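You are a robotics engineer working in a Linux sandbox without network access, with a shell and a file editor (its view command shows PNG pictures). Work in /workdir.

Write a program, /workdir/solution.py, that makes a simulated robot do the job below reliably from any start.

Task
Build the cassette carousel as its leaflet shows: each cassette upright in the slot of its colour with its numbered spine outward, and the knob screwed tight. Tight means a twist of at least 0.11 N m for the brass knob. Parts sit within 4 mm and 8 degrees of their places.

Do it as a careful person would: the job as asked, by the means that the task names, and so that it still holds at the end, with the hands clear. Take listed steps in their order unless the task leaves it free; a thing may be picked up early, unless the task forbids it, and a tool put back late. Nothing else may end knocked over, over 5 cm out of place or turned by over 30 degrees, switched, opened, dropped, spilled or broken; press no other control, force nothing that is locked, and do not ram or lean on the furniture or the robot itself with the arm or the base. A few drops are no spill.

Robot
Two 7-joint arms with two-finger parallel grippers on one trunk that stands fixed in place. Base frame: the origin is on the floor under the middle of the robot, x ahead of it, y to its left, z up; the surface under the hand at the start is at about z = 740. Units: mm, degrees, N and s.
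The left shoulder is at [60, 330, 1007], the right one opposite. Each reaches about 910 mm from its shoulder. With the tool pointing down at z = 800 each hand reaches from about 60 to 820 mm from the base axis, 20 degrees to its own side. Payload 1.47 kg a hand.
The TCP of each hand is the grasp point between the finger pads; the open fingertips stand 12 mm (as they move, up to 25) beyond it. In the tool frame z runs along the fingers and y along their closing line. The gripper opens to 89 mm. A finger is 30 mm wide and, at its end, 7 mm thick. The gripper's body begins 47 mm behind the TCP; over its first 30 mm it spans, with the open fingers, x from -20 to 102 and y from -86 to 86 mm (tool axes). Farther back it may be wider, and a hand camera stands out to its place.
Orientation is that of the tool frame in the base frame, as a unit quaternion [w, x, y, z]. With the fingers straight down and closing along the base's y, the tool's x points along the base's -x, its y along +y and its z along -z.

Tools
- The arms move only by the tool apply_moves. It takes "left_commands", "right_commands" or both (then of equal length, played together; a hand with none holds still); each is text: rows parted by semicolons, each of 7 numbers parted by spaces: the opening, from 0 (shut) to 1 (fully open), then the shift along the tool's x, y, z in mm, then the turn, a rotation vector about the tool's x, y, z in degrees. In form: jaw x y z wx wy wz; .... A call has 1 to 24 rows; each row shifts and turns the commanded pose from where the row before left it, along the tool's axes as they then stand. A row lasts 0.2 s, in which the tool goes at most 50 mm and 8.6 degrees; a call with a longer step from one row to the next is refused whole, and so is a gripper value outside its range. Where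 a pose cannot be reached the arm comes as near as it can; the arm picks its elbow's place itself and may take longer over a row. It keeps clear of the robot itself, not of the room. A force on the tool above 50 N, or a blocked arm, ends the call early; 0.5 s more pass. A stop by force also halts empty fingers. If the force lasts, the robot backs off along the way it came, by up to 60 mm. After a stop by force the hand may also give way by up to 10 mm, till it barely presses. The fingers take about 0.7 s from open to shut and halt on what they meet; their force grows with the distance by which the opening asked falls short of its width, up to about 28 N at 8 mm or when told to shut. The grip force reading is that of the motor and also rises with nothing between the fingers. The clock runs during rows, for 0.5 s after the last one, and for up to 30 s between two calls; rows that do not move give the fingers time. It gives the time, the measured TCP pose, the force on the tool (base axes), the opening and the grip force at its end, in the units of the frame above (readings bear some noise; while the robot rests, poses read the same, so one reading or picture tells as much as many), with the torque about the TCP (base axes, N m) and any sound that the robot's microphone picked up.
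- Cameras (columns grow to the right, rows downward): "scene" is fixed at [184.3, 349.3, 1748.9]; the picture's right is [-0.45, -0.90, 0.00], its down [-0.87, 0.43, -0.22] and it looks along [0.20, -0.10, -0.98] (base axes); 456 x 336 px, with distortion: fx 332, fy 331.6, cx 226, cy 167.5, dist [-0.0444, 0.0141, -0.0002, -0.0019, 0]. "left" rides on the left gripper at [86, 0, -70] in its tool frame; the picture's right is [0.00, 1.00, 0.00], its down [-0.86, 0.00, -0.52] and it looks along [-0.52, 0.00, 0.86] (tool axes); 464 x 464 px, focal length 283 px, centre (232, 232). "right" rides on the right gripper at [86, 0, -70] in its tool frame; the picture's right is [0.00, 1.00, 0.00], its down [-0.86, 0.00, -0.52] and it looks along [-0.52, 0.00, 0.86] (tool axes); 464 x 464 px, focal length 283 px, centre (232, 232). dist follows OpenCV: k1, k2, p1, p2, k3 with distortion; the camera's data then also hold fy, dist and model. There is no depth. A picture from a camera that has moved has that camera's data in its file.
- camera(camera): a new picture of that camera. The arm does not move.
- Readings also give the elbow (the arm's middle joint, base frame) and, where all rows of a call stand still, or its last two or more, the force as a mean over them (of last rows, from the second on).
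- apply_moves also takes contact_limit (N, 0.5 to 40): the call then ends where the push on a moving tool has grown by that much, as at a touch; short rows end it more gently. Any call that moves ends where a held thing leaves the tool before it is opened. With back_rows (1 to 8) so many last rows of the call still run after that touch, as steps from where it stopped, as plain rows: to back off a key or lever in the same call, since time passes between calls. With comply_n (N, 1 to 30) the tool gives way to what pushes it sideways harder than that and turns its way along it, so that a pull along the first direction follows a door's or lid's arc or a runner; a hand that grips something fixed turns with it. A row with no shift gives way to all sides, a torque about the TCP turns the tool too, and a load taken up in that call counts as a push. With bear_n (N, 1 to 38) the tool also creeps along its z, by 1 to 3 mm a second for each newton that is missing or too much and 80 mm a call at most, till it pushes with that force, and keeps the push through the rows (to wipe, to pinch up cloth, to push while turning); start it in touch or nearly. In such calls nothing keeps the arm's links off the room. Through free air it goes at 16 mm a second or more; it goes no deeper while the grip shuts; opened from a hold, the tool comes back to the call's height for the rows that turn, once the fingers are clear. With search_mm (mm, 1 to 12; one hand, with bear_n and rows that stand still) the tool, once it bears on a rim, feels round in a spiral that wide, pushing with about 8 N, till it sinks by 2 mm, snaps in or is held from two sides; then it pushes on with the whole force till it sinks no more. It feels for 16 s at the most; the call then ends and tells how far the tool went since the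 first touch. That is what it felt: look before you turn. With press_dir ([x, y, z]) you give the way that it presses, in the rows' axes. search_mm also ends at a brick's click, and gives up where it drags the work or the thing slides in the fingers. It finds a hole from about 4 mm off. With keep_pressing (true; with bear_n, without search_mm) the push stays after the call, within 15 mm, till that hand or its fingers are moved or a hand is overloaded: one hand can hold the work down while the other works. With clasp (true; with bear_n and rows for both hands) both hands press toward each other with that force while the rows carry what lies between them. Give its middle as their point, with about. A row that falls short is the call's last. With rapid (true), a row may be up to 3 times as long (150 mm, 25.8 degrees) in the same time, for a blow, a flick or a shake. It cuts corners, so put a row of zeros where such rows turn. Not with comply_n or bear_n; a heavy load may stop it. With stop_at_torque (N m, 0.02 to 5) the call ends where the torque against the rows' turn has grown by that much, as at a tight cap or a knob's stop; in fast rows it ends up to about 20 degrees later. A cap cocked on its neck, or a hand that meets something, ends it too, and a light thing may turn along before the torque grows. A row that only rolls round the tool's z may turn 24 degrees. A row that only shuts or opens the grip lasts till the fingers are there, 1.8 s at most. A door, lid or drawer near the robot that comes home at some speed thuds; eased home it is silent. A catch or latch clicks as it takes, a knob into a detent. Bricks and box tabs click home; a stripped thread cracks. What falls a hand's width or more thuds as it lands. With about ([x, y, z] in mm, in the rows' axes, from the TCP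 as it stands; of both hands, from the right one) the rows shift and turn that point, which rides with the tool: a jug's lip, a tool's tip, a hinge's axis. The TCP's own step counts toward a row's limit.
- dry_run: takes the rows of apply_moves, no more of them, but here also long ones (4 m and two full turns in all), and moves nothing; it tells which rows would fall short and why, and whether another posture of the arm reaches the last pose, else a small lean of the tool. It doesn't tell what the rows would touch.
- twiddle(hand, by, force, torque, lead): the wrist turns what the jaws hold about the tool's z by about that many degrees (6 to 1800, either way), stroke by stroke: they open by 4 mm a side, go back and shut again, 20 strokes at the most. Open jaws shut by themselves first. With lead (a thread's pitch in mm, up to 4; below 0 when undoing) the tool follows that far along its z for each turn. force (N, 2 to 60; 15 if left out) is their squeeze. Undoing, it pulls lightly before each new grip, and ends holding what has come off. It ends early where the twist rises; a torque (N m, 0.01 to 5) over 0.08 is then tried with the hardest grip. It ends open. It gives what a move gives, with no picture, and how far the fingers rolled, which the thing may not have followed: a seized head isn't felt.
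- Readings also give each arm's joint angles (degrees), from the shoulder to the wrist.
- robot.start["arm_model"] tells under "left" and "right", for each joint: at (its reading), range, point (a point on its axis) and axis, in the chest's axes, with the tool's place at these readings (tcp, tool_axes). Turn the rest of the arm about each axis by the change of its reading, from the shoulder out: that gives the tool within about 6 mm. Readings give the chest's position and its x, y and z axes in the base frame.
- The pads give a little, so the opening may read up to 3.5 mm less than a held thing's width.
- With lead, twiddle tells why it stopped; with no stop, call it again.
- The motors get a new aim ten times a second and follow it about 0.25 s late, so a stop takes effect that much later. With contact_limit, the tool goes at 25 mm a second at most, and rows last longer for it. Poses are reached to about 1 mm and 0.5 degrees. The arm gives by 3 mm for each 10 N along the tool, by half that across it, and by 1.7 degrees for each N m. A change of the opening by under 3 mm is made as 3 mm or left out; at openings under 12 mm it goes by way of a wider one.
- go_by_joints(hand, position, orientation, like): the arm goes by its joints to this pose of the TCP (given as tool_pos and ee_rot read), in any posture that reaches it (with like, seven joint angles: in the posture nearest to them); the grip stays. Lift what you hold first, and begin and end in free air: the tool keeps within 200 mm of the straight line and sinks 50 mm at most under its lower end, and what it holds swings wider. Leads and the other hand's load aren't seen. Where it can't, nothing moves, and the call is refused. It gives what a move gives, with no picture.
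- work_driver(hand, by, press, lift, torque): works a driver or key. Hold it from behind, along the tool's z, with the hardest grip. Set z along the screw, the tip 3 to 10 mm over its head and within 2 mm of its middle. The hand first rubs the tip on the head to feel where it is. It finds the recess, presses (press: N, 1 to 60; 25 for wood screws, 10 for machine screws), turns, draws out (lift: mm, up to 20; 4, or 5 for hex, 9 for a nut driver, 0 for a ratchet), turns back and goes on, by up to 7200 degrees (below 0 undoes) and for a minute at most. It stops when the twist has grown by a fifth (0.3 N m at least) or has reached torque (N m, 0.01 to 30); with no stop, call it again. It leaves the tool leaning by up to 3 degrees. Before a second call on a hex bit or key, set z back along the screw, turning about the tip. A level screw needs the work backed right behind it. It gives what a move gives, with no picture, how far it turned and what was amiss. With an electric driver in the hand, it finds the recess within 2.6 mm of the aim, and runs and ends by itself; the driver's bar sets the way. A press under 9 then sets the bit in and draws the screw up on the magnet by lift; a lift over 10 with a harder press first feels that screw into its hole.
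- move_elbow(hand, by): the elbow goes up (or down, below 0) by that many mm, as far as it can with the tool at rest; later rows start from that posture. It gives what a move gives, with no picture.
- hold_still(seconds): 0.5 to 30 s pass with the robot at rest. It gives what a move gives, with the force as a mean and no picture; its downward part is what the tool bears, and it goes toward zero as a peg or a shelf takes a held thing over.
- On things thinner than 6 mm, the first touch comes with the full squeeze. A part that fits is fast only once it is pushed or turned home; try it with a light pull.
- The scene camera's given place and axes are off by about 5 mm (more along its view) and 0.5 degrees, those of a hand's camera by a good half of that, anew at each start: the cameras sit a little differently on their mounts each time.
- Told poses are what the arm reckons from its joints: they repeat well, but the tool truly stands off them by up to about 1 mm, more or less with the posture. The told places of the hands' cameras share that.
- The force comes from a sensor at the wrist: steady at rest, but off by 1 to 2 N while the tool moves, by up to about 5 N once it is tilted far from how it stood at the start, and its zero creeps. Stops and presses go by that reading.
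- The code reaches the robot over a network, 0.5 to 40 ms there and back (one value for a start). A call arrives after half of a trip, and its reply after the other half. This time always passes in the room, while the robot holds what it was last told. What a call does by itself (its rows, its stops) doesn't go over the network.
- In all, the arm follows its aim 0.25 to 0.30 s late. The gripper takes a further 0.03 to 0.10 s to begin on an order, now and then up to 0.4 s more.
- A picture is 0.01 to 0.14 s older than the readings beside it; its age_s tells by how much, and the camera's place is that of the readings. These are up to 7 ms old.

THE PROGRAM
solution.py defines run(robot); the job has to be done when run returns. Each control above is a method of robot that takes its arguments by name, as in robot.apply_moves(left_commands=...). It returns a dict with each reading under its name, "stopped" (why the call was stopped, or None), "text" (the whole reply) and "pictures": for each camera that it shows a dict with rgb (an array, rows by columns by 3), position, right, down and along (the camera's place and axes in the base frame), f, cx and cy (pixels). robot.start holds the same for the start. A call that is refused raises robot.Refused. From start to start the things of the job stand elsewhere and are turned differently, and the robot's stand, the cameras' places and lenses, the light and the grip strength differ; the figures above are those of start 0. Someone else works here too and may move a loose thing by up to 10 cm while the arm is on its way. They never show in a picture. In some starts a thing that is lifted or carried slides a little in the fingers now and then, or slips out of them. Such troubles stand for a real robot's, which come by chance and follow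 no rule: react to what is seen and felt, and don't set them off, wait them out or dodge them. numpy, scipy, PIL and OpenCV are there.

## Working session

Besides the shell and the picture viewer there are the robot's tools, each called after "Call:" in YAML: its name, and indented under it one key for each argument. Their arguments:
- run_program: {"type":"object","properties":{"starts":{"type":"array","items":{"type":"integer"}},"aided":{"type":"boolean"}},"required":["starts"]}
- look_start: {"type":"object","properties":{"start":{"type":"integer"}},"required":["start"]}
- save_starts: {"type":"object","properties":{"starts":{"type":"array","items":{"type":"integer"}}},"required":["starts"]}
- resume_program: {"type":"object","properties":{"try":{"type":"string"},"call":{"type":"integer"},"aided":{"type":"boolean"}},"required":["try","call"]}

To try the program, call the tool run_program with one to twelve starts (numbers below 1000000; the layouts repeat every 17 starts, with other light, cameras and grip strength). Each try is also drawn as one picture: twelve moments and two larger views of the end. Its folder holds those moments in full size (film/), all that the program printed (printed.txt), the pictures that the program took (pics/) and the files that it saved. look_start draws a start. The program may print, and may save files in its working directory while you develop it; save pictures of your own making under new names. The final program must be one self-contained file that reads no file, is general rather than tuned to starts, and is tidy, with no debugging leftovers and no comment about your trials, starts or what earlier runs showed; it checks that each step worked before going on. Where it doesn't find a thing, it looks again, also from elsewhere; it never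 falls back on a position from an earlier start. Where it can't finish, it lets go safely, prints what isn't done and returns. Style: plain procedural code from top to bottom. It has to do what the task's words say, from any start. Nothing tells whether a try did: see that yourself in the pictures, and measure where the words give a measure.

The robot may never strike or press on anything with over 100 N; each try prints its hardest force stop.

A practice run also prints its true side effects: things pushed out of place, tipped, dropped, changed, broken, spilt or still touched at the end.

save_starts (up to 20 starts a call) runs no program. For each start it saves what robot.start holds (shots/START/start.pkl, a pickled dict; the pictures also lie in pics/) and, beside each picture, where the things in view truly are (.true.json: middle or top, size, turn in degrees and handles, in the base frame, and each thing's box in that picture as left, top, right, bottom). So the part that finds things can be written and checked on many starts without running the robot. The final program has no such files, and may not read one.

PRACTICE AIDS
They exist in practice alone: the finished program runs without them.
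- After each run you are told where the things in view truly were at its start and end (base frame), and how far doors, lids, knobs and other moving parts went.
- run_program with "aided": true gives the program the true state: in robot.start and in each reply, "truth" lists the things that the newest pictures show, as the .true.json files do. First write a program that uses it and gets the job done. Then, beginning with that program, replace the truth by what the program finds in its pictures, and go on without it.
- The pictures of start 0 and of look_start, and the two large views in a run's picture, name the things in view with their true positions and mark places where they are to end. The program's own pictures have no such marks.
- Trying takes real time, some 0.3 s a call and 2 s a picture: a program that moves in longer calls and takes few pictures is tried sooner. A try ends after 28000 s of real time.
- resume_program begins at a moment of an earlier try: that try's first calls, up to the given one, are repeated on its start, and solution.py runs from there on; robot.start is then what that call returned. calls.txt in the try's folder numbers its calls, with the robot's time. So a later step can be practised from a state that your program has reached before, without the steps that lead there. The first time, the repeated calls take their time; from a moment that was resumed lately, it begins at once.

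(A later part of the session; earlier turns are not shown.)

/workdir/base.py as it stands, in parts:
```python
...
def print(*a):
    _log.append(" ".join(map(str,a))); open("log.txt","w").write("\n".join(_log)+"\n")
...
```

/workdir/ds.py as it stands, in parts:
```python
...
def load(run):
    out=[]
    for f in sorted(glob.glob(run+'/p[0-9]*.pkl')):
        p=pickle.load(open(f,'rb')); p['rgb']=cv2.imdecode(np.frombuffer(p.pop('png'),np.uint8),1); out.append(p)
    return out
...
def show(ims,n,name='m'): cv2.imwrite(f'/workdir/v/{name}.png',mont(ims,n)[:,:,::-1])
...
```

```bash
cd /workdir && cat src/g_watch.py src/h_hands.py
```

```text
# ---------------------------------------------------------------- keeping track of the parts

SURE, LIKELY = 0.8, 0.5        # how well an outline has to fit a picture
TABLE_LOW, TABLE_HIGH = (160, -270), (960, 640)
VIEWPOINTS = [(400, 380, 110, 25), (660, 380, 25, 31), (680, 130, 0, 31),
              (640, -110, -20, 31), (400, -90, -100, 25), (380, 140, -30, 20)]


def blockers_for(job, name):
    """What may hide the thing from the camera."""
    own = {name, *(set(job.built) - set(SLOTS) if name == "foot" else ())}
    others = [(SHAPES[other], pose_of(job, other)) for other in job.poses if other not in own | job.lost]
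    here = job.poses[name][:3, 3] if name in job.poses else None
    return [(model, pose) for model, pose in others if here is None or np.linalg.norm(pose[:2, 3] - here[:2]) < 130 + model.radius]


def vacant(job, spots, name):
    """The spots where no other thing stands."""
    without = [name, *(job.built if name == "foot" else ())]
    return spots[plan_distance(spots, obstacles(job, without)).min(1) > GRIPS[name][0] / 2 - 8]


def overview(job, offset=(0, 0)):
    """Pictures of the whole of this side of the table, from above everything on it."""
    views = []
    for x, y, side, tilt in VIEWPOINTS:
        spot = np.array([x + offset[0], y + offset[1], TABLE])
        stance = stances_with(CAMERA + 400 * SIGHT, spot, [bearing_from(job.arm, spot) + side], [tilt])
        swing_to(job, postures(job.arm, stance)[0][0])
        views.append(look(job))
    return views


def look_round(job, spot):
    """Pictures from three sides of a spot, with the fingers straight down."""
    outward = bearing_from(job.arm, spot)
    reach = min(np.linalg.norm((spot - job.arm.shoulder)[:2]), 610)
    place = job.arm.shoulder[:2] + reach * level(outward)[:2]
    views = []
    for height, side in ((300, -125), (260, -125), (260, 0), (260, 125), (300, 125)):
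        stance = np.array([*place, TABLE + height, outward + side, 0])
        if height > 260 and not views:
            swing_to(job, postures(job.arm, stance[None])[0][0])
        elif height > 260:
            go(job, stance)
        else:
            follow(job, [stance])
            views.append(look(job))
    return views


def find_all(job, views):
    """Find the parts in these pictures; gives the name of the first that is missing, if any."""
    coarse, fine = grid(TABLE_LOW, TABLE_HIGH, 5), grid(TABLE_LOW, TABLE_HIGH, 3)
    fit, platter = find_platter(views, coarse)
    if fit < 0.4:
        return "platter"
    fit, foot = (candidates(SHAPES["foot"], views, coarse, [np.eye(4)], 2) or [(0, None)])[0]
    if fit < 0.35:
        return "foot"
    views += look_round(job, foot[:3, 3])
    things = [[SHAPES["platter"], platter], [SHAPES["foot"], foot]]
    job.lens = calibrate(views, things, job.lens)
    job.poses = {"platter": things[0][1], "foot": things[1][1]}
    rack, cassettes = find_rack(views, coarse)
    if rack is None:
        return "cassettes"
    job.poses.update(cassettes)
    behind = grid((rack[0, 3] + 60, -100), (TABLE_HIGH[0] + 60, 500), 5)
    fit, leaflet = candidates(LEAFLET, views, behind, [pose_at([0, 0, 0], yaw) for yaw in range(-12, 13, 2)], 3)[0]
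    log("leaflet", fit, leaflet[:3, 3], azimuth(leaflet[:3, 0]))
    job.fixtures = fixtures(leaflet, rack, job.poses["platter"], job.arm.shoulder)
    for name in ("crown", "column", "bearing", "knob"):
        found = candidates(SHAPES[name], views, vacant(job, fine, name), [np.eye(4)], 4, blockers_for(job, name))
        log(name, [(round(fit, 2), np.round(pose[:2, 3]).tolist()) for fit, pose in found])
        if not found or found[0][0] < LIKELY:
            return name
        job.poses[name] = found[0][1]
    things = [[CASSETTE_TOP if name in SLOTS else SHAPES[name], pose] for name, pose in job.poses.items()]
    job.lens = calibrate(views, things, job.lens, (2.5, 2, 2))
    for name, (_, pose) in zip(job.poses, things):
        job.poses[name] = pose_at([*pose[:2, 3], TABLE + 4 * (name in SLOTS)], azimuth(pose[:3, 0]))
    job.table = Delaunay([pose[:2, 3] for pose in job.poses.values()])
    log("lens", job.lens)
    return None


def survey(job):
    set_gap(job, FULL_GAP)
    go(job, raised(stance_now(job), max(TABLE + 320 - stance_now(job)[2], 0)))
    for offset in ((0, 0), (-40, -50), (30, 20)):
        missing = find_all(job, overview(job, offset))
        if not missing:
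            return
    raise Trouble(f"the {missing} can't be found")


def refit(job, name, views):
    """How well a thing fits these pictures where it is thought to be, and its pose there."""
    turns = name in SLOTS or name == "platter" or name == "foot" and "platter" in job.built
    return refine(shape_of(job, name), job.poses[name], views, [2, 2, 0, 0, 0, 2 * turns], blockers=blockers_for(job, name))


def seek(job, name, views, reach):
    """The best fit and pose of an upright thing within this reach of where it was."""
    was, model = job.poses[name], shape_of(job, name)
    spots = grid(was[:2, 3] - reach, was[:2, 3] + reach, 3, TABLE)
    blockers = blockers_for(job, name)
    if name in SLOTS:
        turns = [pose_at([0, 0, z], azimuth(was[:3, 0]) + yaw) for yaw in range(-90, 90, 10) for z in (0, 4)]
        found = candidates(CASSETTE_TOP, views, spots, turns, 10, blockers)
        hue = HUES[SLOTS.index(name)]
        found = [(fit, pose) for fit, pose in found
                 if abs(wrap(np.degrees(np.angle(tint_of(views, pose, (-28, -5, 109), (28, 5, 109)))) - hue)) < 14]
    elif name == "platter" or name == "foot" and "platter" in job.built:
        lift = SEATS["platter"][2, 3] * (name == "foot")
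        disc = shape(*[moved_piece(piece, pose_at(lift * UP)) for piece in DISC])
        turns = [pose_at([0, 0, 0], azimuth(was[:3, 0]) + yaw) for yaw in range(-22, 23, 2)]
        found = [pair for _, pose in candidates(disc, views, vacant(job, spots, name), [np.eye(4)], 2, blockers)
                 for pair in candidates(model, views, pose[None, :3, 3], turns, 1, blockers)]
        found = [(fit, with_red_ahead(pose, views, lift, job.built)) for fit, pose in found]
    else:
        found = candidates(model, views, vacant(job, spots, name), [np.eye(4)], 4, blockers)
    return max(found, key=lambda pair: pair[0], default=(0, was))


def relocate(job, name):
    """Look at a thing till it is seen at rest. Tells whether it and the hand are still where they were."""
    was, hand_was, view = job.poses[name], measured_pose(job), None
    for attempt in range(8):
        last, view = job.poses[name], look(job)
        fit, pose = refit(job, name, [view])
        if fit < SURE:
            fit, pose = max((fit + 0.05, pose), seek(job, name, [view], 130), key=lambda pair: pair[0])
        log("  relocate", name, fit, pose[:3, 3], azimuth(pose[:3, 0]), "moved", (pose - last)[:2, 3])
        if fit < LIKELY:
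            views = [view for side in (-70, 70) for view in look_at(job, last[:3, 3], 330, side)]
            fit, pose = seek(job, name, views, 130 + 40 * attempt)
            log("  seek", name, fit, pose[:3, 3])
        if fit >= LIKELY:
            job.poses[name] = pose
            if apart(pose, last) < 3:
                return apart(pose, was) < 8 and apart(measured_pose(job), hand_was) < 5, view
    raise Trouble(f"the {name} isn't to be seen at rest")


def check_grip(job, view):
    """Follow the held part if it has slid or swung between the fingers."""
    model, pose = SHAPES[job.held], view.tool @ job.grip
    still, _ = refine(model, pose, [view], [0.2, 0.2, 0.2, 0, 0.2, 0], view.tool[:3, :3])
    fit, slid = refine(model, pose, [view], [3, 0.3, 4, 0, 4, 0], view.tool[:3, :3])
    change = np.linalg.inv(view.tool) @ slid
    log("  grip", job.held, still, fit, (change - job.grip)[:3, 3], lean_of(np.linalg.inv(job.grip) @ change))
    if fit > 1.2 * still + 0.03:
        job.grip = change
    if fit < 0.35:
        raise Trouble(f"the {job.held} doesn't sit in the fingers as it did")

# ---------------------------------------------------------------- taking and setting down

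SMALL_TILTS = [0, 10, 20, 30, 40, 50, -10, -20, -30]
PROBES = [(0, 0), (0, 2), (0, -2), (2, 1), (-2, -1), (2, -1), (-2, 1), (0, 4), (0, -4), (4, 0), (-4, 0)]


def open_gap(name):
    return GRIPS[name][0] + 15


def grasps(name, pose, headings, tilts):
    """Stances that take an upright part, with the fingers' lowest corner at its grip height."""
    width, low = GRIPS[name]
    stances = stances_with([0, 0, 0], pose[:3, 3], headings, tilts)
    lean, tip = np.radians(stances[:, 4]), fingertip(width)
    on_axis = np.column_stack([np.interp(stances[:, 4], [-35, 0, 25], [5, 0, -8]), 0 * lean, 0 * lean + tip - 6])
    stances[:, :2] -= np.einsum("nij,nj->ni", tool_axes(stances[:, 3], stances[:, 4]), on_axis)[:, :2]
    stances[:, 2] += low + tip * np.cos(lean) + 15 * np.abs(np.sin(lean))
    return stances


def headings_for(name, pose):
    """A cassette is taken by its faces with the camera at its back, a round part from any side."""
    return [azimuth(pose[:3, 0]) + 180] if name in SLOTS else ALL_ROUND


def plan_grasp(job, name, tilts, extra=()):
    if not tilts:
        return None
    options = grasps(name, job.poses[name], headings_for(name, job.poses[name]), tilts)
    liking = -1.5 * np.abs(options[:, 4])
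    way = choose(job, with_lift(options, 85 if name == "foot" else 130), open_gap(name), np.vstack([obstacles(job), *extra]), liking)
    return None if way is None else way[0]


def pick(job, name, tilts):
    """Look at a part from just above it, and take it."""
    width, low = GRIPS[name]
    set_gap(job, open_gap(name))
    for _ in range(4):
        stance = plan_grasp(job, name, tilts)
        if stance is None:
            raise Trouble(f"the hand can't get at the {name}")
        above = SHAPES[name].height - low + 25
        travel(job, raised(stance, above + 25))
        if relocate(job, name)[0]:
            break
    else:
        raise Trouble(f"the {name} doesn't stay put")
    pose = job.poses[name]
    stance = grasps(name, pose, headings_for(name, pose) if name in SLOTS else [stance[3]], [stance[4]])[0]
    go(job, raised(stance, above - 15))
    go(job, raised(stance, 6), 5, contact_limit=5)
    go(job, stance, 2, contact_limit=5)
    set_gap(job, 0)
    gap = reading(job, "finger_gap")
    view = look(job)
    fit, pose = refine(SHAPES[name], pose, [view], [1.5, 1.5, 0, 0, 0, 0], blockers=blockers_for(job, name))
    grip = np.linalg.inv(view.tool) @ pose
    log("  picked", name, stance, "gap", gap, "fit", fit, "grip", grip[:3, 3], "moved", (pose - job.poses[name])[:2, 3])
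    if not width - 5 < gap < width + 2:
        set_gap(job, open_gap(name))
        raise Trouble(f"the fingers didn't close on the {name} as they should")
    job.held, job.width, job.grip = name, width, grip
    go(job, raised(stance_now(job), 12), 4)


def holding_at(job, pose, headings=None):
    """Stances that hold the part upright at this pose, turned as the pose says unless headings are given."""
    tilt = np.degrees(np.arctan2(job.grip[0, 2], -job.grip[2, 2]))
    if headings is None:
        headings = [azimuth(pose[:3, 0]) - azimuth(tool_axes(0.0, tilt) @ job.grip[:3, 0])]
    return stances_with(job.grip[:3, 3], pose[:3, 3], headings, [tilt])


def sink(job, seat, entry):
    """Lower the held part till it bears, slowly at the entry and at the seat, giving way sideways.

    Gives the height of its underside.
    """
    rest, height, snags = reading(job, "wrist_force"), pose_of(job, job.held)[2, 3], 0
    while height > seat - 4 and snags < 4:
        force, gliding = reading(job, "wrist_force") - rest, seat + 7 < height < entry - 16
        way = min(25, height - seat - 4) if gliding else 8
        stopped = shift(job, [*0.1 * force[:2], -way], 5 if gliding else 1, contact_limit=8 if gliding else 4)
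        before, height = height, pose_of(job, job.held)[2, 3]
        log("    sink", height, reading(job, "wrist_force") - rest)
        if stopped or before - height < 0.3 * way:
            snags += 1 if gliding else 4
    return height


def let_go(job, rise):
    name, pose = job.held, pose_of(job, job.held)
    job.held, job.poses[name] = None, pose
    set_gap(job, open_gap(name))
    go(job, raised(stance_now(job), rise), 15)


def set_down(job, spot):
    """Stand the held part on the table."""
    name = job.held
    way = choose(job, with_lift(holding_at(job, pose_at(spot), ALL_ROUND), 60), open_gap(name), obstacles(job))
    if way is None:
        raise Trouble(f"the {name} can't be set down")
    travel(job, raised(way[0], 15))
    go(job, raised(way[0], 6), 5, contact_limit=4)
    sink(job, TABLE, TABLE + 6)
    let_go(job, SHAPES[name].height - GRIPS[name][1] + 20)
    job.poses[name] = pose_at([*job.poses[name][:2, 3], TABLE], azimuth(job.poses[name][:3, 0]))


def finished_bulk(job):
    return [*job.poses["foot"][:2, 3], 0, 0, 0, 108, TABLE + 146]


def free_spot(job, name):
    """A spot near the part, well within reach, where there's room round it and will be."""
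    spots = grid(TABLE_LOW, TABLE_HIGH, 10)
    reach = np.linalg.norm((spots - job.arm.shoulder)[:, :2], axis=1)
    spots = spots[(job.table.find_simplex(spots[:, :2]) >= 0) & (reach > 280) & (reach < 640)]
    room = plan_distance(spots, np.vstack([obstacles(job, [name]), finished_bulk(job)])).min(1) - SHAPES[name].radius
    return spots[np.argmax(np.minimum(room, 55) - 0.03 * np.linalg.norm((spots - pose_of(job, name)[:3, 3])[:, :2], axis=1))]


def move_aside(job, name):
    pick(job, name, SMALL_TILTS)
    set_down(job, free_spot(job, name))


def heights_for(name):
    """For the part's underside: where it comes to rest, where it enters, and where it is brought from."""
    if name in SLOTS:
        return TABLE + SEATS[name][2, 3], SLOT_LIP, STUD_TOP - 15
    return {"bearing": SHOULDER - 1.5, "knob": STUD_TOP - 5}.get(name, TABLE + SEATS[name][2, 3]), STUD_TOP, STUD_TOP + 22


def tilts_for(job, name):
    """The tilts of the hand with which the part can be put into its place."""
    seat, _, above = heights_for(name)
    pose, prisms = job.poses["foot"] @ SEATS[name], obstacles(job, [name])
    pose[2, 3] = seat
    tilts = [0, 10, 20, 30] if name in SLOTS else {"platter": [-35, -40, -45], "knob": [0]}.get(name, SMALL_TILTS)
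    return [tilt for tilt in tilts if choose(job, with_lift(grasps(name, pose, headings_for(name, pose), [tilt]), above - seat),
                                             open_gap(name), prisms, spare=2) is not None]


def put_in(job):
    """Bring the held part to its seat on the carousel; the hand still holds it there."""
    name = job.held
    seat, entry, above = heights_for(name)
    heading, probes = None, list(PROBES)

    def stances_at(height, probe=(0, 0), headings=None):
        pose = job.poses["foot"] @ SEATS[name] @ pose_at([*probe, 0])
        pose[2, 3] = height
        return holding_at(job, pose, None if name in SLOTS else headings)

    for _ in range(len(PROBES) + 4):
        if heading is None:
            way = choose(job, with_lift(stances_at(seat, headings=ALL_ROUND), above - seat), open_gap(name), obstacles(job), spare=-4)
            if way is None:
                raise Trouble(f"the hand can't get at the place of the {name}")
            heading = way[0, 3]
            travel(job, stances_at(above, headings=[heading])[0])
            if name in SLOTS:
                if not relocate(job, "foot")[0]:
                    heading = None
                    continue
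                go(job, stances_at(STUD_TOP - 20)[0])
                go(job, stances_at(entry + 20)[0], 15)
        stayed, view = relocate(job, "foot") if name != "platter" else (True, look(job))
        check_grip(job, view)
        if not stayed:
            heading = None
            continue
        for height in (entry + 12, entry + 5):
            go(job, stances_at(height, probes[0], [heading])[0], 4, contact_limit=4)
        log("  aim", name, (pose_of(job, name) - job.poses["foot"] @ SEATS[name])[:2, 3], probes[0])
        height = sink(job, seat, entry)
        if seat - 4 <= height < seat + (2.5 if name == "knob" else 4):
            return
        go(job, raised(stance_now(job), entry + 20 - height), 10)
        probes.pop(0)
        if height < seat or not probes:
            break
    raise Trouble(f"the {name} doesn't go into its place")
```

```bash
cd /workdir && cat src/i_job.py dev_log.py ed.py ds.py mock.py
```

```text
# ---------------------------------------------------------------- the leaflet's steps

def stand_foot(job):
    """See that the foot stands within easy reach with room for the platter, and the small parts out of its way."""
    for _ in range(4):
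        here = job.poses["foot"][:3, 3]
        spots = np.vstack([here, grid(here[:2] - 160, here[:2] + 160, 5)])
        reach = np.linalg.norm((spots - job.arm.shoulder)[:, :2], axis=1)
        tall = obstacles(job, set(job.poses) - set(SLOTS))
        for_platter = plan_distance(spots, tall[tall[:, 6] > TABLE + 32]).min(1) - 108
        for_foot = plan_distance(spots, obstacles(job, ["foot"])).min(1) - 66
        spare = np.min([for_platter - 12, 668 - reach, reach - 330], axis=0)
        log("foot", here, "spare", spare[0], for_platter[0], reach[0], for_foot[0])
        if spare[0] > 0:
            break
        worth = np.minimum(spare, 6) + np.minimum(for_foot - 8, 0) - 0.1 * np.linalg.norm(spots - here, axis=1)
        worth[job.table.find_simplex(spots[:, :2]) < 0] -= 100
        pick(job, "foot", [0, 10, 20, 30, 40])
        set_down(job, spots[np.argmax(worth)])
        relocate(job, "foot")
    for name in ("column", "crown", "knob"):
        if apart(job.poses[name], job.poses["foot"]) < 180 and plan_grasp(job, name, [0], [finished_bulk(job)]) is None:
            move_aside(job, name)
    job.built.append("foot")


def press_down(job, point, bottom):
    """Push down till a point of the tool is at this height or the push grows too hard; gives the height.

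    Under load the arm strays outward, so each step also leans against that.
    """
    rest, start = reading(job, "wrist_force"), placed(measured_pose(job), point)
    outward, leaned = level(bearing_from(job.arm, start)), np.zeros(3)
    for _ in range(70):
        here, force = placed(measured_pose(job), point), reading(job, "wrist_force") - rest
        log("    press", here - start * [1, 1, 0], force)
        if here[2] < bottom or force[2] > 43:
            break
        way = 4 if here[2] < TABLE + SEATS["platter"][2, 3] + 6 or force[2] > 34 else 8
        strayed = here - start - np.clip(here - start, -1, 1)
        lean = (0.12 * force - 0.5 * strayed - 0.15 * way * outward * (1 < force[2] < 20)) * [1, 1, 0]
        leaned = np.zeros(3) if shift(job, lean - way * UP, 4) else leaned + lean
    shift(job, (0.55 * force[2] + 3) * UP - leaned, 8)
    return here[2]


def seat_bearing(job):
    """The bearing is a tight fit: the fingertips press it down, astride the spindle."""
    set_gap(job, 23)
    seated = TABLE + SEATS["platter"][2, 3]
    for tilts, point, top, bottom in (([0], [0, 0, 25.3], STUD_TOP + 6, STUD_TOP - 55),
                                      ([-42, -46], [14, 0, 24.5], STUD_TOP - 45, seated - 3)):
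        for _ in range(4):
            axis = job.poses["foot"][:3, 3] * [1, 1, 0]
            options = stances_with(point, axis + max(bottom, seated) * UP, ALL_ROUND, tilts)
            way = choose(job, with_lift(options, STUD_TOP + 25 - bottom), 23, obstacles(job, ["bearing"]))
            if way is None:
                raise Trouble("the hand can't get at the bearing to press it")
            travel(job, way[1])
            if relocate(job, "foot")[0]:
                break
        axis = job.poses["foot"][:3, 3] * [1, 1, 0]
        for height in (STUD_TOP + 12, top):
            go(job, stances_with(point, axis + height * UP, way[0, 3:4], way[0, 4:])[0], 5, contact_limit=5)
        height = press_down(job, point, bottom)
        job.poses["bearing"] = pose_at(axis + (height - 11.3) * UP)
        go(job, stances_with(point, axis + (STUD_TOP + 25) * UP, way[0, 3:4], way[0, 4:])[0], 20)
    if abs(height - seated) > 3:
        raise Trouble("the bearing doesn't go all the way down")


def turn_platter(job, angle):
    """Turn the platter by a slot or a cassette that the open fingers take between them."""
    for _ in range(4):
        foot, ways, gaps = job.poses["foot"], [], []
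        for colour in SLOTS:
            width, radius, low = (16.6, 72, 127) if colour in job.built else (23.6, 80, 43)
            outward = azimuth((foot @ SEATS[colour])[:3, 0])
            place = foot[:3, 3] + radius * level(outward) + (low + 4) * UP
            starts = stances_with([0, 0, fingertip(width)], place, [outward, outward + 180], [0, 12, -12])
            ends = swung(starts, foot[:3, 3], angle)
            ways.append(np.stack([starts, raised(starts, 60), swung(starts, foot[:3, 3], angle / 2), ends, raised(ends, 60)], 1))
            gaps.append(width + 5)
        on_carousel = obstacles(job, [name for name in job.poses if name not in job.built])[len(job.fixtures):]
        found = [(way, gap) for gap in sorted(set(gaps)) for way in [choose(
            job, np.vstack([w for w, g in zip(ways, gaps) if g == gap]), gap, obstacles(job, job.built), beside=on_carousel)]
            if way is not None]
        if not found:
            raise Trouble("the hand can't get at the platter to turn it")
        way, gap = found[0]
        set_gap(job, gap)
        travel(job, way[1])
        if relocate(job, "foot")[0]:
            break
    axis = job.poses["foot"][:3, 3]
    start = swung(way[0], foot[:3, 3], azimuth(job.poses["foot"][:3, 0]) - azimuth(foot[:3, 0]))
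    start[:3] += axis - foot[:3, 3]
    go(job, raised(start, 28))
    go(job, start, 4, contact_limit=4)
    follow(job, [swung(start, axis, part) for part in np.linspace(0, angle, int(abs(angle) / 3) + 2)[1:]], contact_limit=10)
    job.poses["foot"] = job.poses["foot"] @ pose_at([0, 0, 0], stance_now(job)[3] - start[3])
    go(job, raised(stance_now(job), 60), 15)
    relocate(job, "foot")


def take(job, name):
    """Take a part so that it can be put in, first turning the platter or moving the part if need be."""
    for _ in range(8):
        tilts = tilts_for(job, name)
        if plan_grasp(job, name, tilts) is not None:
            return pick(job, name, tilts)
        if name in SLOTS:
            slot = azimuth((job.poses["foot"] @ SEATS[name])[:3, 0])
            turn_platter(job, np.clip(wrap(bearing_from(job.arm, job.poses["foot"][:3, 3]) + 205 - slot), -60, 60))
        else:
            move_aside(job, name)
    raise Trouble(f"the {name} can't be brought to its place")


def tighten_knob(job):
    for _ in range(10):
        job.held = None
        call(job, "twiddle", hand=job.arm.hand, by=720, force=15, torque=0.2, lead=1.25)
        height = (measured_pose(job) @ job.grip)[2, 3]
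        log("  twiddle", height, job.reply["stopped"], job.reply["text"][-400:])
        if "rose to the torque" in job.reply["text"]:
            break
    job.arm.gap = None
    set_gap(job, open_gap("knob"))
    go(job, raised(stance_now(job), 45), 15)


def fit_part(job, name):
    if name == "foot":
        return stand_foot(job)
    if job.held != name:
        take(job, name)
    put_in(job)
    if name == "knob":
        tighten_knob(job)
    else:
        let_go(job, {"bearing": 25, "platter": 150, "column": 75}.get(name, 50))
    if name == "bearing":
        seat_bearing(job)
    if name == "platter":
        job.poses["foot"] = pose_at(job.poses["foot"][:3, 3], azimuth(job.poses["platter"][:3, 0]))
    job.built.append(name)


def park(job):
    """Raise the arm and take it to its own side."""
    now = stance_now(job)
    goal = np.array([440, 400 * job.arm.outboard, TABLE + 360, now[3], 0])
    goal[3] += wrap(bearing_from(job.arm, goal) - bearing_from(job.arm, now))
    follow(job, [raised(now, goal[2] - now[2]), goal], 40)


def run(robot):
    job = SimpleNamespace(robot=robot, reply=robot.start, arm=arm_of(robot.start, "right"), lens=np.zeros(6),
                          poses={}, built=[], lost=set(), fixtures=[], held=None, width=0.0, grip=None)
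    try:
        park(job)
        job.arm = arm_of(robot.start, "left")
        survey(job)
        for name in ORDER:
            log("==", name, job.reply["time"])
            fit_part(job, name)
    except Trouble as trouble:
        print(f"Stopped: {trouble}. Not done: {', '.join(name for name in ORDER if name not in job.built)}.")
        log("STOPPED", trouble)
def sub(f,a,b,n=1):
    s=open('/workdir/src/'+f).read(); assert s.count(a)>=1,(f,a); assert n==0 or s.count(a)==n,(f,a,s.count(a)); open('/workdir/src/'+f,'w').write(s.replace(a,b))
def between(f,a,b,new):
    s=open('/workdir/src/'+f).read(); i=s.index(a); j=s.index(b,i) if b else len(s); open('/workdir/src/'+f,'w').write(s[:i]+new+s[j:])
import pickle,glob,cv2,numpy as np
def load(run):
    out=[]
    for f in sorted(glob.glob(run+'/p[0-9]*.pkl')):
        p=pickle.load(open(f,'rb')); p['rgb']=cv2.imdecode(np.frombuffer(p.pop('png'),np.uint8),1); out.append(p)
    return out
def short(n): return n.replace('carousel ','').replace('brass ','').split()[0]
def truth(p): return {short(a['name']):a for a in p['truth'] or []}
def mont(ims,n):
    h=max(i.shape[0] for i in ims);w=max(i.shape[1] for i in ims)
    o=np.zeros((h*((len(ims)+n-1)//n),w*n,3),np.uint8)
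    for k,i in enumerate(ims): o[k//n*h:k//n*h+i.shape[0],k%n*w:k%n*w+i.shape[1]]=i
    return o
def show(ims,n,name='m'): cv2.imwrite(f'/workdir/v/{name}.png',mont(ims,n)[:,:,::-1])
def proj(p,X):
    d=np.asarray(X,float)-p['position']; z=d@p['along']; return np.stack([p['cx']+p['f']*(d@p['right'])/z,p['cy']+p['f']*(d@p['down'])/z],-1)-.5
import solution as S
def mkview(p,lens=np.zeros(6)):
    r=p['read']; h=p['cam']; w,x,y,z=r[h+'_ee_rot']; T=np.eye(4); T[:3,:3]=S.Rotation.from_quat([x,y,z,w]).as_matrix(); T[:3,3]=r[h+'_tool_pos']
    v=S.make_view(p,lens,T,r[h+'_finger_gap']); v.p=p; v.tag=p['tag']; return v
def tpose(a):
    n=short(a['name']); yaw=a['yaw']-90
    return S.pose_at([a['centre'][0],a['centre'][1],a['foot_top_z'][0]],yaw)
def draw(v,items,z=2,base=None,blockers=()):
    im=cv2.resize(v.p['rgb'] if base is None else base,None,fx=z,fy=z,interpolation=cv2.INTER_CUBIC)
    for m,pose in items:
        pts,w=S.outline(m,pose,v,blockers)
        for u in (S.project(v,pts)+.5)*z-.5:
            if abs(u).max()<5000: cv2.circle(im,(int(round(u[0]*16)),int(round(u[1]*16))),14,(0,255,0),-1,cv2.LINE_AA,4)
    return im
import sys,pickle,numpy as np,time,os
import solution as S
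from ds import short,tpose
L=pickle.load(open('lay.pkl','rb')); OUT=[]
S.log=lambda *a: OUT.append(' '.join(str(np.round(v,1)) if isinstance(v,(np.ndarray,float,np.floating)) else str(v) for v in a))
S.trace=lambda *a:None
class Robot:
    class Refused(Exception): pass
    def __init__(s,k):
        s.start=pickle.load(open(f'shots/{k}/start.pkl','rb')); s.r=dict(s.start); s.arms={h:S.arm_of(s.start,h) for h in('left','right')}; s.n=0; s.r['stopped']=None; s.r['text']='rose to the torque'
    def put(s,h,T,q):
        x,y,z,w=S.Rotation.from_matrix(T[:3,:3]).as_quat(); s.r[h+'_tool_pos']=T[:3,3].copy(); s.r[h+'_ee_rot']=[w,x,y,z]; s.r[h+'_joint angles']=q; s.n+=1; s.r['time']=s.n; return dict(s.r)
    def job(s,h): return S.SimpleNamespace(reply=s.r,arm=s.arms[h])
    def apply_moves(s,left_commands=None,right_commands=None,**k):
        h='left' if left_commands else 'right'; T=S.measured_pose(s.job(h))
        for row in (left_commands or right_commands).split(';'):
            v=np.array(row.split(),float); assert np.linalg.norm(v[1:4])<=50 and np.linalg.norm(v[4:])<=8.6,v
            D=np.eye(4); D[:3,3]=v[1:4]; D[:3,:3]=S.Rotation.from_rotvec(v[4:],degrees=True).as_matrix(); T=T@D
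        s.r[h+'_finger_gap']=max(v[0]*89,s.width if v[0]==0 else 0); q=np.array(s.r[h+'_joint angles'],float)
        s.put(h,T,q); st=S.stance_now(s.job(h)); q,room=S.postures(s.arms[h],st[None],q[None])
        if room[0]<-6 and h=='left': OUT.append(f'WARN reach {np.round(st)} {np.round(q[0])} {room[0]:.0f}')
        return s.put(h,T,q[0])
    def go_by_joints(s,hand,position,orientation,like):
        T=np.eye(4); T[:3,3]=position; w,x,y,z=orientation; T[:3,:3]=S.Rotation.from_quat([x,y,z,w]).as_matrix(); return s.put(hand,T,np.array(like))
    def twiddle(s,**k): return dict(s.r)
def layout(k,seed):
    d={short(n):a for n,a in L[k].items()}; P={n:tpose(d[n]) for n in S.ORDER if n in d}
    for n,(a,dx,dy) in dict(orange=('teal',0,46),purple=('teal',0,92),green=('teal',0,138),yellow=('teal',104,0),blue=('teal',104,46),red=('teal',104,92)).items(): P[n]=S.pose_at([dx,dy,0])@P[a]
    rack=S.pose_at(np.mean([P[c][:3,3] for c in S.SLOTS],0)*[1,1,0]+[0,0,740])
    lf={0:(610,151,-3),7:(646,121,2),8:(923,66,3)}.get(k,(rack[0,3]+205,P['foot'][1,3]-10,0))
    return P,rack,S.pose_at([lf[0],lf[1],740],lf[2])
def run(k,seed=0):
    R=Robot(k); OUT.clear()
    def survey(job):
        R.j=job; P,rack,leaf=layout(k,seed); job.poses=P; job.fixtures=S.fixtures(leaf,rack,P['platter'],job.arm.shoulder); job.table=S.Delaunay([p[:2,3] for p in P.values()])
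        if seed:
            g=np.random.default_rng(seed*100+k); n=g.choice(['foot','platter','bearing','column','crown','knob'])
            for _ in range(200):
                p=S.pose_at(S.level(g.uniform(0,360))*g.uniform(50,100))@P[n]
                if S.plan_distance(p[:3,3],S.obstacles(job,[n])).min()>S.SHAPES[n].radius+5 and p[0,3]>rack[0,3]-235+S.SHAPES[n].radius*.5: P[n]=p; OUT.append(f'MOVED {n} {np.round(p[:2,3])}'); break
            P['platter']=P['platter']@S.pose_at([0,0,0],g.uniform(0,360))
        st=np.array([450,130,1040,-30,0.]); S.swing_to(job,S.postures(job.arm,st[None])[0][0])
    S.survey=survey
    S.look=lambda job:S.SimpleNamespace(tool=S.measured_pose(job))
    def rel(job,name): R.width=S.GRIPS[name][0] if not job.held else job.width; return True,S.look(job)
    S.relocate=rel; S.refine=lambda m,p,*a,**k:(1.,p); S.check_grip=lambda *a:None; S.blockers_for=lambda *a:[]
    def sink(job,seat,entry): S.shift(job,[0,0,seat-S.pose_of(job,job.held)[2,3]],20); OUT.append(f'SEAT {job.held} {np.round(S.stance_now(job))}'); return seat
    def press(job,point,bottom): b=max(bottom,772); S.shift(job,[0,0,b-S.placed(S.measured_pose(job),point)[2]],20); return b
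    S.sink=sink; S.press_down=press; R.width=0
    tp=getattr(S,'_tp',S.turn_platter); S._tp=tp
    def turn(job,a): OUT.append(f'TURN {a:.0f}'); tp(job,a)
    S.turn_platter=turn
    so=sys.stdout; sys.stdout=open(os.devnull,'w'); t=time.time()
    try: S._run(R)
    finally: sys.stdout=so
    least=[float(l.split()[-1]) for l in OUT if 'least' in l]
    print(k,seed,'calls',R.n,f'{time.time()-t:.0f}s','least',min(least,default=0),'via',sum('via 2' in l for l in OUT),[l for l in OUT if l.startswith(('WARN','STOP','MOVED'))][:4],'turns',[l[5:] for l in OUT if l.startswith('TURN')],
      'picks',' '.join(l.split()[1][:2]+':'+l.split('[')[1].split(']')[0].split()[4].rstrip('.0') for l in OUT if 'picked' in l),flush=True)
if __name__=='__main__':
    seed=int(sys.argv[1])
    for k in map(int,sys.argv[2:]) if len(sys.argv)>2 else range(17): run(k,seed)
    if len(sys.argv)==3: open('v/mock.txt','w').write('\n'.join(OUT))cat: dev_log.py: No such file or directory
```

```bash
cd /workdir && cat src/dev_log.py && ls runs runs/025_start7 | head -120 && cat runs/025_start7/log.txt | cut -c1-200 | head -150
```

```text
import pickle, time
_t0 = time.time()
def log(*a):
    open("log.txt", "a").write(" ".join(np.array2string(np.round(np.asarray(v, float), 2 if np.abs(v).max() < 3 else 1), max_line_width=300, suppress_small=True) if isinstance(v, (np.ndarray, float, np.floating)) else str(v) for v in a) + "\n")
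_n = [0, 0]
def _things(reply):
    t = reply.get('truth'); return t['things'] if isinstance(t, dict) else t
def _short(n): return n.replace('carousel ', '').replace('brass ', '').split()[0]
_cam = {}
def keep(job, picture):
    p = dict(picture); rgb = p.pop('rgb')
    p['png'] = cv2.imencode('.png', rgb)[1].tobytes(); p['tag'] = ''; p['cam'] = job.arm.hand
    p['read'] = {k: v for k, v in job.reply.items() if k not in ('pictures', 'text', 'truth', 'arm_model')}
    p['truth'] = _things(_cam['last']); p['job'] = {k: getattr(job, k) for k in ('lens', 'poses', 'built', 'lost', 'fixtures', 'held', 'width', 'grip')}
    pickle.dump(p, open('p%03d.pkl' % _n[0], 'wb'))
    tr = [f"{_short(a['name'])} {a['centre']} y{a['yaw']} t{a['tilt']} z{a['foot_top_z']}" for a in p['truth'] or [] if _short(a['name']) in (job.held, 'foot')]
    log('  pic', _n[0], 'call', _n[1], *tr); _n[0] += 1; _n[1] += 1
def trace(job, control, arguments):
    _n[1] += 1
    r = job.reply
    if r['stopped']: log('    !', control, 'call', _n[1], r['stopped'].split('):')[-1][:45], reading(job, 'wrist_force'))
    for line in r['text'].splitlines():
        if 'sound' in line.lower() or 'microphone' in line.lower(): log('    SOUND', line[:150])
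    open('trace.txt', 'a').write(f"{_n[1]} {r['time']} {time.time() - _t0:.0f} {control} {reading(job, 'tool_pos')} {reading(job, 'wrist_force')} gap {reading(job, 'finger_gap')} J {reading(job, 'joint angles')}\n")
_run = run
def run(robot):
    camera = robot.camera
    def spy(**k):
        _cam['last'] = camera(**k); return _cam['last']
    class R:
        Refused = robot.Refused; start = robot.start; camera = staticmethod(spy)
        def __getattr__(s, n): return getattr(robot, n)
    try: _run(R())
    except Exception:
        import traceback; log(traceback.format_exc()); print(traceback.format_exc()[-600:])
runs:
002_start1
003_start7
004_start7
005_start8
006_start7
007_start24
007_start7
008_start24
009_start24
010_start24
011_start24
012_start24
013_start24
014_start24
015_start24
016_start0
016_start24
017_start24
018_start24
019_start24
020_start24
021_start0
021_start8
022_start7
022_start8
023_start7
024_start7
025_start7

runs/025_start7:
calls.txt
film
film.png
log.txt
p000.pkl
p001.pkl
p002.pkl
p003.pkl
p004.pkl
p005.pkl
p006.pkl
p007.pkl
p008.pkl
p009.pkl
p010.pkl
p011.pkl
p012.pkl
p013.pkl
p014.pkl
p015.pkl
p016.pkl
p017.pkl
p018.pkl
p019.pkl
p020.pkl
p021.pkl
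p022.pkl
p023.pkl
p024.pkl
p025.pkl
p026.pkl
p027.pkl
p028.pkl
p029.pkl
p030.pkl
p031.pkl
p032.pkl
p033.pkl
p034.pkl
p035.pkl
p036.pkl
p037.pkl
p038.pkl
p039.pkl
p040.pkl
p041.pkl
p042.pkl
p043.pkl
p044.pkl
p045.pkl
p046.pkl
p047.pkl
p048.pkl
p049.pkl
p050.pkl
p051.pkl
p052.pkl
p053.pkl
p054.pkl
pics
printed.txt
solution.py
trace.txt
  pic 0 call 5 foot [485.0, 109.0, 831.0] y-112.0 t0 z[740.0, 922.0]
  pic 1 call 8 foot [485.0, 109.0, 831.0] y-112.0 t0 z[740.0, 922.0]
  pic 2 call 11 foot [485.0, 109.0, 831.0] y-112.0 t0 z[740.0, 922.0]
  pic 3 call 14 foot [485.0, 109.0, 831.0] y-112.0 t0 z[740.0, 922.0]
  pic 4 call 17 foot [485.0, 109.0, 831.0] y-112.0 t0 z[740.0, 922.0]
  pic 5 call 20 foot [485.0, 109.0, 831.0] y-112.0 t0 z[740.0, 922.0]
  pic 6 call 24 foot [485.0, 109.0, 831.0] y-112.0 t0 z[740.0, 922.0]
  pic 7 call 27 foot [485.0, 109.0, 831.0] y-112.0 t0 z[740.0, 922.0]
  pic 8 call 30 foot [485.0, 109.0, 831.0] y-112.0 t0 z[740.0, 922.0]
rack 258 1.2 [0.1 4.1 3.1 0.3 2.9 1.  4.  8.5] [1.0, 1.0, 1.0, 1.0, 2.1, 2.3, 1.4, 1.4]
leaflet 0.67 [646.  120.4 740. ] 2.12
crown [(1.21, [282.0, -78.0]), (0.22, [282.0, 340.0]), (0.21, [259.0, -86.0]), (0.18, [260.0, 460.0])]
column [(1.14, [237.0, 181.0]), (0.35, [686.0, -102.0]), (0.26, [325.0, 202.0]), (0.24, [771.0, -160.0])]
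bearing [(0.88, [280.0, 338.0]), (0.36, [319.0, 199.0]), (0.21, [456.0, 11.0]), (0.15, [241.0, -33.0])]
knob [(0.99, [322.0, 209.0]), (0.45, [327.0, 193.0]), (0.33, [896.0, 140.0]), (0.25, [409.0, 229.0])]
lens [-0.2 -1.1  5.3  0.4 -0.1  0.3]
== foot 41.9
foot [485.  109.7 740. ] spare 18.9 30.9 478.9 53.5
== bearing 41.9
  travel [ 484.3  110.8 1039.6   98.     0.1] to [280.6 338.4 827.7 140.   10. ] up 1039.6 via 0 cost 3. least 42.5
  pic 9 call 37 foot [485.0, 109.0, 831.0] y-112.0 t0 z[740.0, 922.0]
  relocate bearing 1.12 [280.5 337.5 740. ] -0.1 moved [-0.1  -0.89]
  pic 10 call 43 foot [485.0, 109.0, 831.0] y-112.0 t0 z[740.0, 922.0]
  picked bearing [280.5 337.5 767.8 140.   10. ] gap 42. fit 0.97 grip [-4.7  0.1 26.9] moved [-0.13  0.34]
  travel [280.2 337.8 779.6 140.    9.8] to [484.9 109.7 971.3  60.   10.1] up 899.6 via 0 cost 6. least 20.5
  pic 11 call 50 foot [485.0, 109.0, 831.0] y-112.0 t0 z[740.0, 922.0] bearing [485.0, 108.0, 949.0] y123.0 t0 z[944.0, 955.0]
  relocate foot 1.13 [484.8 109.9 740. ] 0.22 moved [-0.15  0.23]
  grip bearing 0.94 1.1 [ 0.   -0.41  0.05] 2.37
  aim bearing [ 0.29 -0.68] (0, 0)
    sink 919. [0.1 0.2 0. ]
    sink 909.9 [-0.1  0.  -0.2]
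    ! apply_moves call 56  the force on the tool changed by as much as  [-0.1  0.2 -0.2]
    sink 908.1 [-0.1  0.3  0.8]
  travel [484.5 109.  960.3  60.1  10.1] to [484.8 109.9 972.3  70.    0. ] up 980.3 via 0 cost 1. least 33.8
  pic 12 call 63 foot [485.0, 109.0, 831.0] y-112.0 t0 z[740.0, 922.0]
  relocate foot 1.11 [484.9 109.5 740. ] 0.22 moved [ 0.1  -0.37]
    press [  0.   0. 929.] [0. 0. 0.]
    press [ -0.1   0.  920.5] [-0.1  0.   0.2]
    press [  1.   -0.2 917.5] [-2.6  1.7  8.4]
    press [  1.9  -0.5 914. ] [-0.8  1.3 14.8]
    press [  2.7  -0.8 913.7] [ 0.3  1.6 23.6]
    press [  2.3  -0.8 905.1] [ 0.6  0.1 23.5]
    press [  1.5  -0.5 896.9] [-0.3  0.4 23.8]
    press [  1.6  -0.4 889.5] [-0.7  0.8 24.1]
    press [  0.8  -0.1 880.5] [-1.4  0.8 24.2]
    press [  0.7   0.  872.4] [-1.6  1.  25. ]
    press [ -0.    0.  863.9] [-1.6  2.1 24.5]
  travel [484.9 109.7 971.5  69.8  -0.2] to [491.  114.6 977.1  40.  -46. ] up 991.5 via 0 cost 1. least 25.
  pic 13 call 82 foot [485.0, 109.0, 831.0] y-112.0 t0 z[740.0, 922.0]
  relocate foot 0.94 [484.7 109.  740. ] 0.22 moved [-0.21 -0.51]
    press [  0.    0.  877.1] [0. 0. 0.]
    press [ -0.4   0.  869. ] [ 0.   0.  -0.2]
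    press [ -0.1  -0.1 865.8] [-2.9  1.5 10.7]
    press [  0.2   0.1 864.6] [-4.2  2.1 24.3]
    press [  0.3   0.3 857.5] [-3.   1.9 25.3]
    press [  0.2   0.3 849.5] [-3.   1.7 25.1]
    press [  0.3   0.4 842.3] [-1.7 -0.2 25.2]
    press [  0.    0.5 833.9] [-1.5  0.  25.4]
    press [  0.2   0.5 825.8] [-2.   0.1 25.3]
    press [  0.2   0.7 817.2] [-1.   0.9 24.3]
    press [  0.2   0.7 808.7] [ 0.4  0.1 24. ]
    press [  0.1   0.9 801.6] [ 0.3  0.4 24.1]
    press [  0.2   0.6 793.4] [-0.8 -0.4 25. ]
    press [ -0.1   0.7 785.7] [-0.1  0.2 24.5]
    press [  0.2   0.4 777.9] [-0.5 -0.6 24.8]
    press [  0.    0.9 773.8] [-0.5 -0.4 24.5]
    press [ -0.2   0.2 772.2] [-1.9  0.5 30.3]
    press [ -0.1   0.  772. ] [-5.   2.3 39.7]
    press [ -0.1   0.  772. ] [-6.1  2.9 47.9]
== platter 144.3
  travel [490.7 114.  975.1  40.  -46. ] to [ 481.5 -114.3  864.6   30.   -35. ] up 975.1 via 0 cost 4. least 25.8
  pic 14 call 109 foot [485.0, 109.0, 831.0] y-112.0 t0 z[740.0, 922.0]
  relocate platter 0.85 [ 476. -118.  740.] -173.7 moved [-0.09 -0.63]
  pic 15 call 115 foot [485.0, 109.0, 831.0] y-112.0 t0 z[740.0, 922.0]
  picked platter [ 481.4 -114.9  796.    30.   -35. ] gap 40.8 fit 0.44 grip [25.5 -0.1 50. ] moved [-0.92 -0.48]
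  travel [ 482.1 -115.   807.8   29.9  -34.7] to [491.8 111.5 999.6  20.  -34.7] up 1007.8 via 0 cost 10. least 29.3
  pic 16 call 121 foot [485.0, 109.0, 831.0] y-112.0 t0 z[740.0, 922.0] platter [485.0, 109.0, 967.0] y-94.0 t0 z[943.0, 990.0]
  grip platter 0.48 0.8 [-0.1   0.26 -2.7 ] 0.
  aim platter [ 0.32 -0.6 ] (0, 0)
    sink 919.9 [0.3 0.1 0.1]
    sink 911.7 [-0.3  0.2 -0.4]
    sink 904.1 [ 0.6  0.2 -0.1]
    sink 879.3 [0.2 0.4 0.1]
    sink 854.4 [ 0.5  0.5 -0.2]
    sink 829.2 [-2.3  1.8  0.4]
    sink 804.4 [-2.6  1.7  1. ]
    sink 780.1 [-2.  -0.1  0.7]
    sink 775.4 [-0.1 -0.2 -0.1]
    ! apply_moves call 134  the force on the tool changed by as much as  [ 0.   0.6 -2.5]
    sink 773.4 [0.1 0.2 0.5]
== column 185.2
  travel [490.8 111.5 976.   20.1 -34.6] to [238.4 179.9 889.1 320.  -10. ] up 976. via 0 cost 0. least 33.9
  pic 17 call 142 foot [485.0, 109.0, 831.0] y-112.0 t0 z[740.0, 922.0]
  relocate column 1.3 [237.2 180.4 740. ] 0.17 moved [ 0.23 -0.76]
  pic 18 call 148 foot [485.0, 109.0, 831.0] y-112.0 t0 z[740.0, 922.0]
  picked column [238.7 179.2 817.1 320.  -10. ] gap 27.2 fit 1.15 grip [10.6  0.1 76.4] moved [-0.36  0.72]
  travel [239.  178.4 829.  -40.   -9.9] to [ 484.4  106.1 1021.1  260.   -10.1] up 909. via 0 cost 4.9 least 19.9
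  pic 19 call 155 foot [485.0, 109.0, 831.0] y-112.0 t0 z[740.0, 922.0] column [485.0, 109.0, 968.0] y116.0 t1 z[932.0, 1004.0]
  relocate foot 1.01 [484.7 109.  740. ] 176.7 moved [ 0.01 -0.06]
  grip column 0.33 1.12 [ 2.5  0.6 10.7] 0.02
  aim column [-0.05  0.34] (0, 0)
    sink 918.7 [-0.2 -0.1  0. ]
    sink 910.5 [ 0.1  0.1 -0.1]
    sink 902.4 [ 0.3  0.2 -0.3]
    sink 876.8 [0.1 0.1 0. ]
    sink 852.2 [0.  0.3 0.1]
    sink 827.1 [0.2 0.3 0. ]
    sink 822.6 [ 0.1 -0.1 -0.2]
    ! apply_moves call 166  the force on the tool changed by as much as  [0.3 0.3 0.2]
    sink 817.9 [0.1 0.2 0.5]
== green 226.5
  travel [485.3 106.1 981.  259.7 -10.3] to [397.9 394.6 928.3 359.4   0. ] up 981. via 0 cost 0. least 34.9
  pic 20 call 173 foot [485.0, 109.0, 831.0] y-112.0 t0 z[740.0, 922.0]
  relocate green 1.19 [398.4 393.7 744. ] 179.9 moved [ 0.51 -0.85]
  pic 21 call 179 foot [485.0, 109.0, 831.0] y-112.0 t0 z[740.0, 922.0]
  picked green [398.4 393.7 851.3 359.9   0. ] gap 16.8 fit 1.03 grip [ -1.7  -0.  107.3] moved [-0.94  0.12]
  travel [398.6 393.4 863.7   0.2   0.3] to [ 527.9   60.5 1014.3 -228.     0.3] up 1063.7 via 0 cost 10. least 39.1
  pic 22 call 187 foot [485.0, 109.0, 831.0] y-112.0 t0 z[740.0, 922.0] green [528.0, 61.0, 962.0] y42.0 t1 z[907.0, 1017.0]
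  relocate foot 0.93 [484.6 109.8 740. ] 176.9 moved [-0.14  0.86]
  pic 23 call 191 foot [485.0, 109.0, 831.0] y-112.0 t0 z[740.0, 922.0] green [528.0, 62.0, 866.0] y42.0 t0 z[812.0, 921.0]
  relocate foot 0.9 [484.7 109.8 740. ] 177.2 moved [ 0.06 -0.  ]
  grip green 0.91 1.06 [-4.1  0.2  1.7] 1.45
  aim green [-0.13  0.17] (0, 0)
    sink 790.8 [ 0.6 -0.4  0.1]
    sink 782.4 [ 0.7 -0.4  0. ]
    sink 776.9 [0.1 0.  3.6]
    ! apply_moves call 198  the force on the tool changed by as much as  [-0.2  0.2  0.1]
    sink 777. [0.1 0.1 1. ]
== yellow 266.6
  travel [528.   61.9 934.  132.7   0.3] to [502.  257.  928.3   0.1   0. ] up 968.3 via 0 cost 2. least 30.6
  pic 24 call 206 foot [485.0, 109.0, 831.0] y-112.0 t0 z[740.0, 922.0]
  relocate yellow 1.31 [501.9 256.6 744. ] -179.5 moved [-0.05 -0.31]
  pic 25 call 212 foot [485.0, 109.0, 831.0] y-112.0 t0 z[740.0, 922.0]
  picked yellow [501.9 256.6 851.3   0.5   0. ] gap 16.8 fit 0.92 grip [ -0.4   0.  107.2] moved [-0.33  0.07]
  travel [502.  257.1 863.7   0.5   0. ] to [ 481.4   44.7 1014.2   87.1   -0.2] up 1063.7 via 0 cost 10. least 33.9
  pic 26 call 219 foot [485.0, 109.0, 831.0] y-112.0 t0 z[740.0, 922.0] yellow [482.0, 44.0, 962.0] y-3.0 t0 z[907.0, 1016.0]
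  relocate foot 0.95 [484.9 110.6 740. ] 176.7 moved [0.22 0.74]
  pic 27 call 223 foot [485.0, 109.0, 831.0] y-112.0 t0 z[740.0, 922.0] yellow [481.0, 45.0, 867.0] y-4.0 t0 z[813.0, 922.0]
  relocate foot 0.89 [484.8 109.8 740. ] 176.6 moved [-0.08 -0.71]
  grip yellow 0.86 1. [-6.3 -0.1  2.5] 1.81
  aim yellow [-0.58 -1.11] (0, 0)
    sink 790.2 [0.2 0.  0. ]
    sink 781.8 [ 0.2  0.1 -0.1]
    ! apply_moves call 229  the force on the tool changed by as much as  [-0.3  0.   0.2]
    sink 777. [-0.2  0.   1.2]
== orange 304.6
  travel [480.6  44.4 934.1  86.9  -0.6] to [397.9 302.9 928.3   0.    0. ] up 968.3 via 0 cost 2. least 31.9
  pic 28 call 236 foot [485.0, 109.0, 831.0] y-112.0 t0 z[740.0, 922.0]
  relocate orange 1.17 [398.1 302.8 744. ] 179.8 moved [ 0.22 -0.1 ]
  pic 29 call 242 foot [485.0, 109.0, 831.0] y-112.0 t0 z[740.0, 922.0]
```

```bash
cd /workdir && cat > t4.py <<'E'
from ds import *
P=load('runs/025_start7')
ims=[P[k]['rgb'] for k in (21,22,23,29,30,31)]
show(ims,3)
for k in (21,22,23,29,30,31): print(k,P[k]['job']['held'])
print(P[22]['truth'][0]); print([a['name'] for a in P[22]['truth']])
E
python3 t4.py; tail -30 runs/025_start7/log.txt | cut -c1-200
```

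```text
21 None
22 green
23 green
29 None
30 orange
31 orange
{'name': 'carousel foot', 'centre': [485.0, 109.0, 831.0], 'size': [132.0, 132.0, 182.0], 'yaw': -112.0, 'tilt': 0, 'foot_top_z': [740.0, 922.0]}
['carousel foot', 'brass bearing', 'carousel platter', 'red cassette case', 'orange cassette case', 'yellow cassette case', 'green cassette case', 'teal cassette case', 'blue cassette case', 'purple cassette case', 'pink cassette case', 'carousel column', 'carousel crown', 'brass knob', 'carousel leaflet', 'paper panel']
    sink 789.5 [-0.4  0.2  0.4]
    sink 782. [-0.4 -0.1  0.2]
    ! apply_moves call 381  the force on the tool changed by as much as  [ 0.1  0.1 -0.2]
    sink 776.9 [-0.1  0.   0.8]
== purple 484.9
  travel [442.5 158.8 935.3 -49.4   0.1] to [398.1 349.1 928.3   0.3   0. ] up 935.3 via 0 cost 0. least 24.9
  pic 49 call 386 foot [485.0, 109.0, 831.0] y-112.0 t0 z[740.0, 922.0]
  relocate purple 1.37 [398.  347.6 744. ] 179.7 moved [-0.09 -1.48]
  pic 50 call 392 foot [485.0, 109.0, 831.0] y-112.0 t0 z[740.0, 922.0]
  picked purple [398.  347.6 851.3 359.7   0. ] gap 16.8 fit 1.15 grip [ -0.7  -0.2 107.3] moved [-0.47  0.17]
  travel [398.  347.4 863.   -0.2   0.2] to [ 490.2  175.  1014.3  -94.6    0.1] up 1063. via 0 cost 10. least 41.8
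  pic 51 call 399 foot [485.0, 109.0, 831.0] y-112.0 t0 z[740.0, 922.0] purple [490.0, 174.0, 961.0] y176.0 t0 z[907.0, 1016.0]
  relocate foot 0.98 [485.  109.7 740. ] 175.3 moved [-0.19  0.  ]
  pic 52 call 403 foot [485.0, 109.0, 831.0] y-112.0 t0 z[740.0, 922.0] purple [490.0, 174.0, 868.0] y176.0 t0 z[813.0, 923.0]
  relocate foot 0.91 [485.  109.6 740. ] 175.3 moved [ 0.05 -0.08]
  grip purple 1.17 1.21 [-1.1  -0.14  0.15] 0.
  aim purple [0.21 0.28] (0, 0)
    sink 790.5 [0.  0.1 0.1]
    sink 782.3 [ 0.  -0.3 -0.1]
    ! apply_moves call 409  the force on the tool changed by as much as  [0.2 0.  0. ]
    sink 777. [0.4 0.  1. ]
== blue 517.2
  travel [490.5 175.  934.4 265.5   0. ] to [502.  303.  928.3   0.    0. ] up 934.4 via 0 cost 0. least 21.2
  pic 53 call 415 foot [485.0, 109.0, 831.0] y-112.0 t0 z[740.0, 922.0]
  relocate blue 1.14 [502.3 301.5 744. ] -179.8 moved [ 0.3  -1.55]
  pic 54 call 421 foot [485.0, 109.0, 831.0] y-112.0 t0 z[740.0, 922.0]
  picked blue [502.3 301.5 851.3   0.2   0. ] gap 16.8 fit 1.21 grip [ -0.7  -0.1 107.6] moved [-0.72  0.05]
  travel [502.5 301.1 863.6   0.5  -0.1] to [ 534.6  151.8 1014.6 -139.5   -0.1] up 1063.6 via 0 cost 10. least 42.
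    ! apply_moves call 424  the held thing left the tool; the commanded  [-0.2  0.1 -0.4]
STOPPED the blue left the fingers
```

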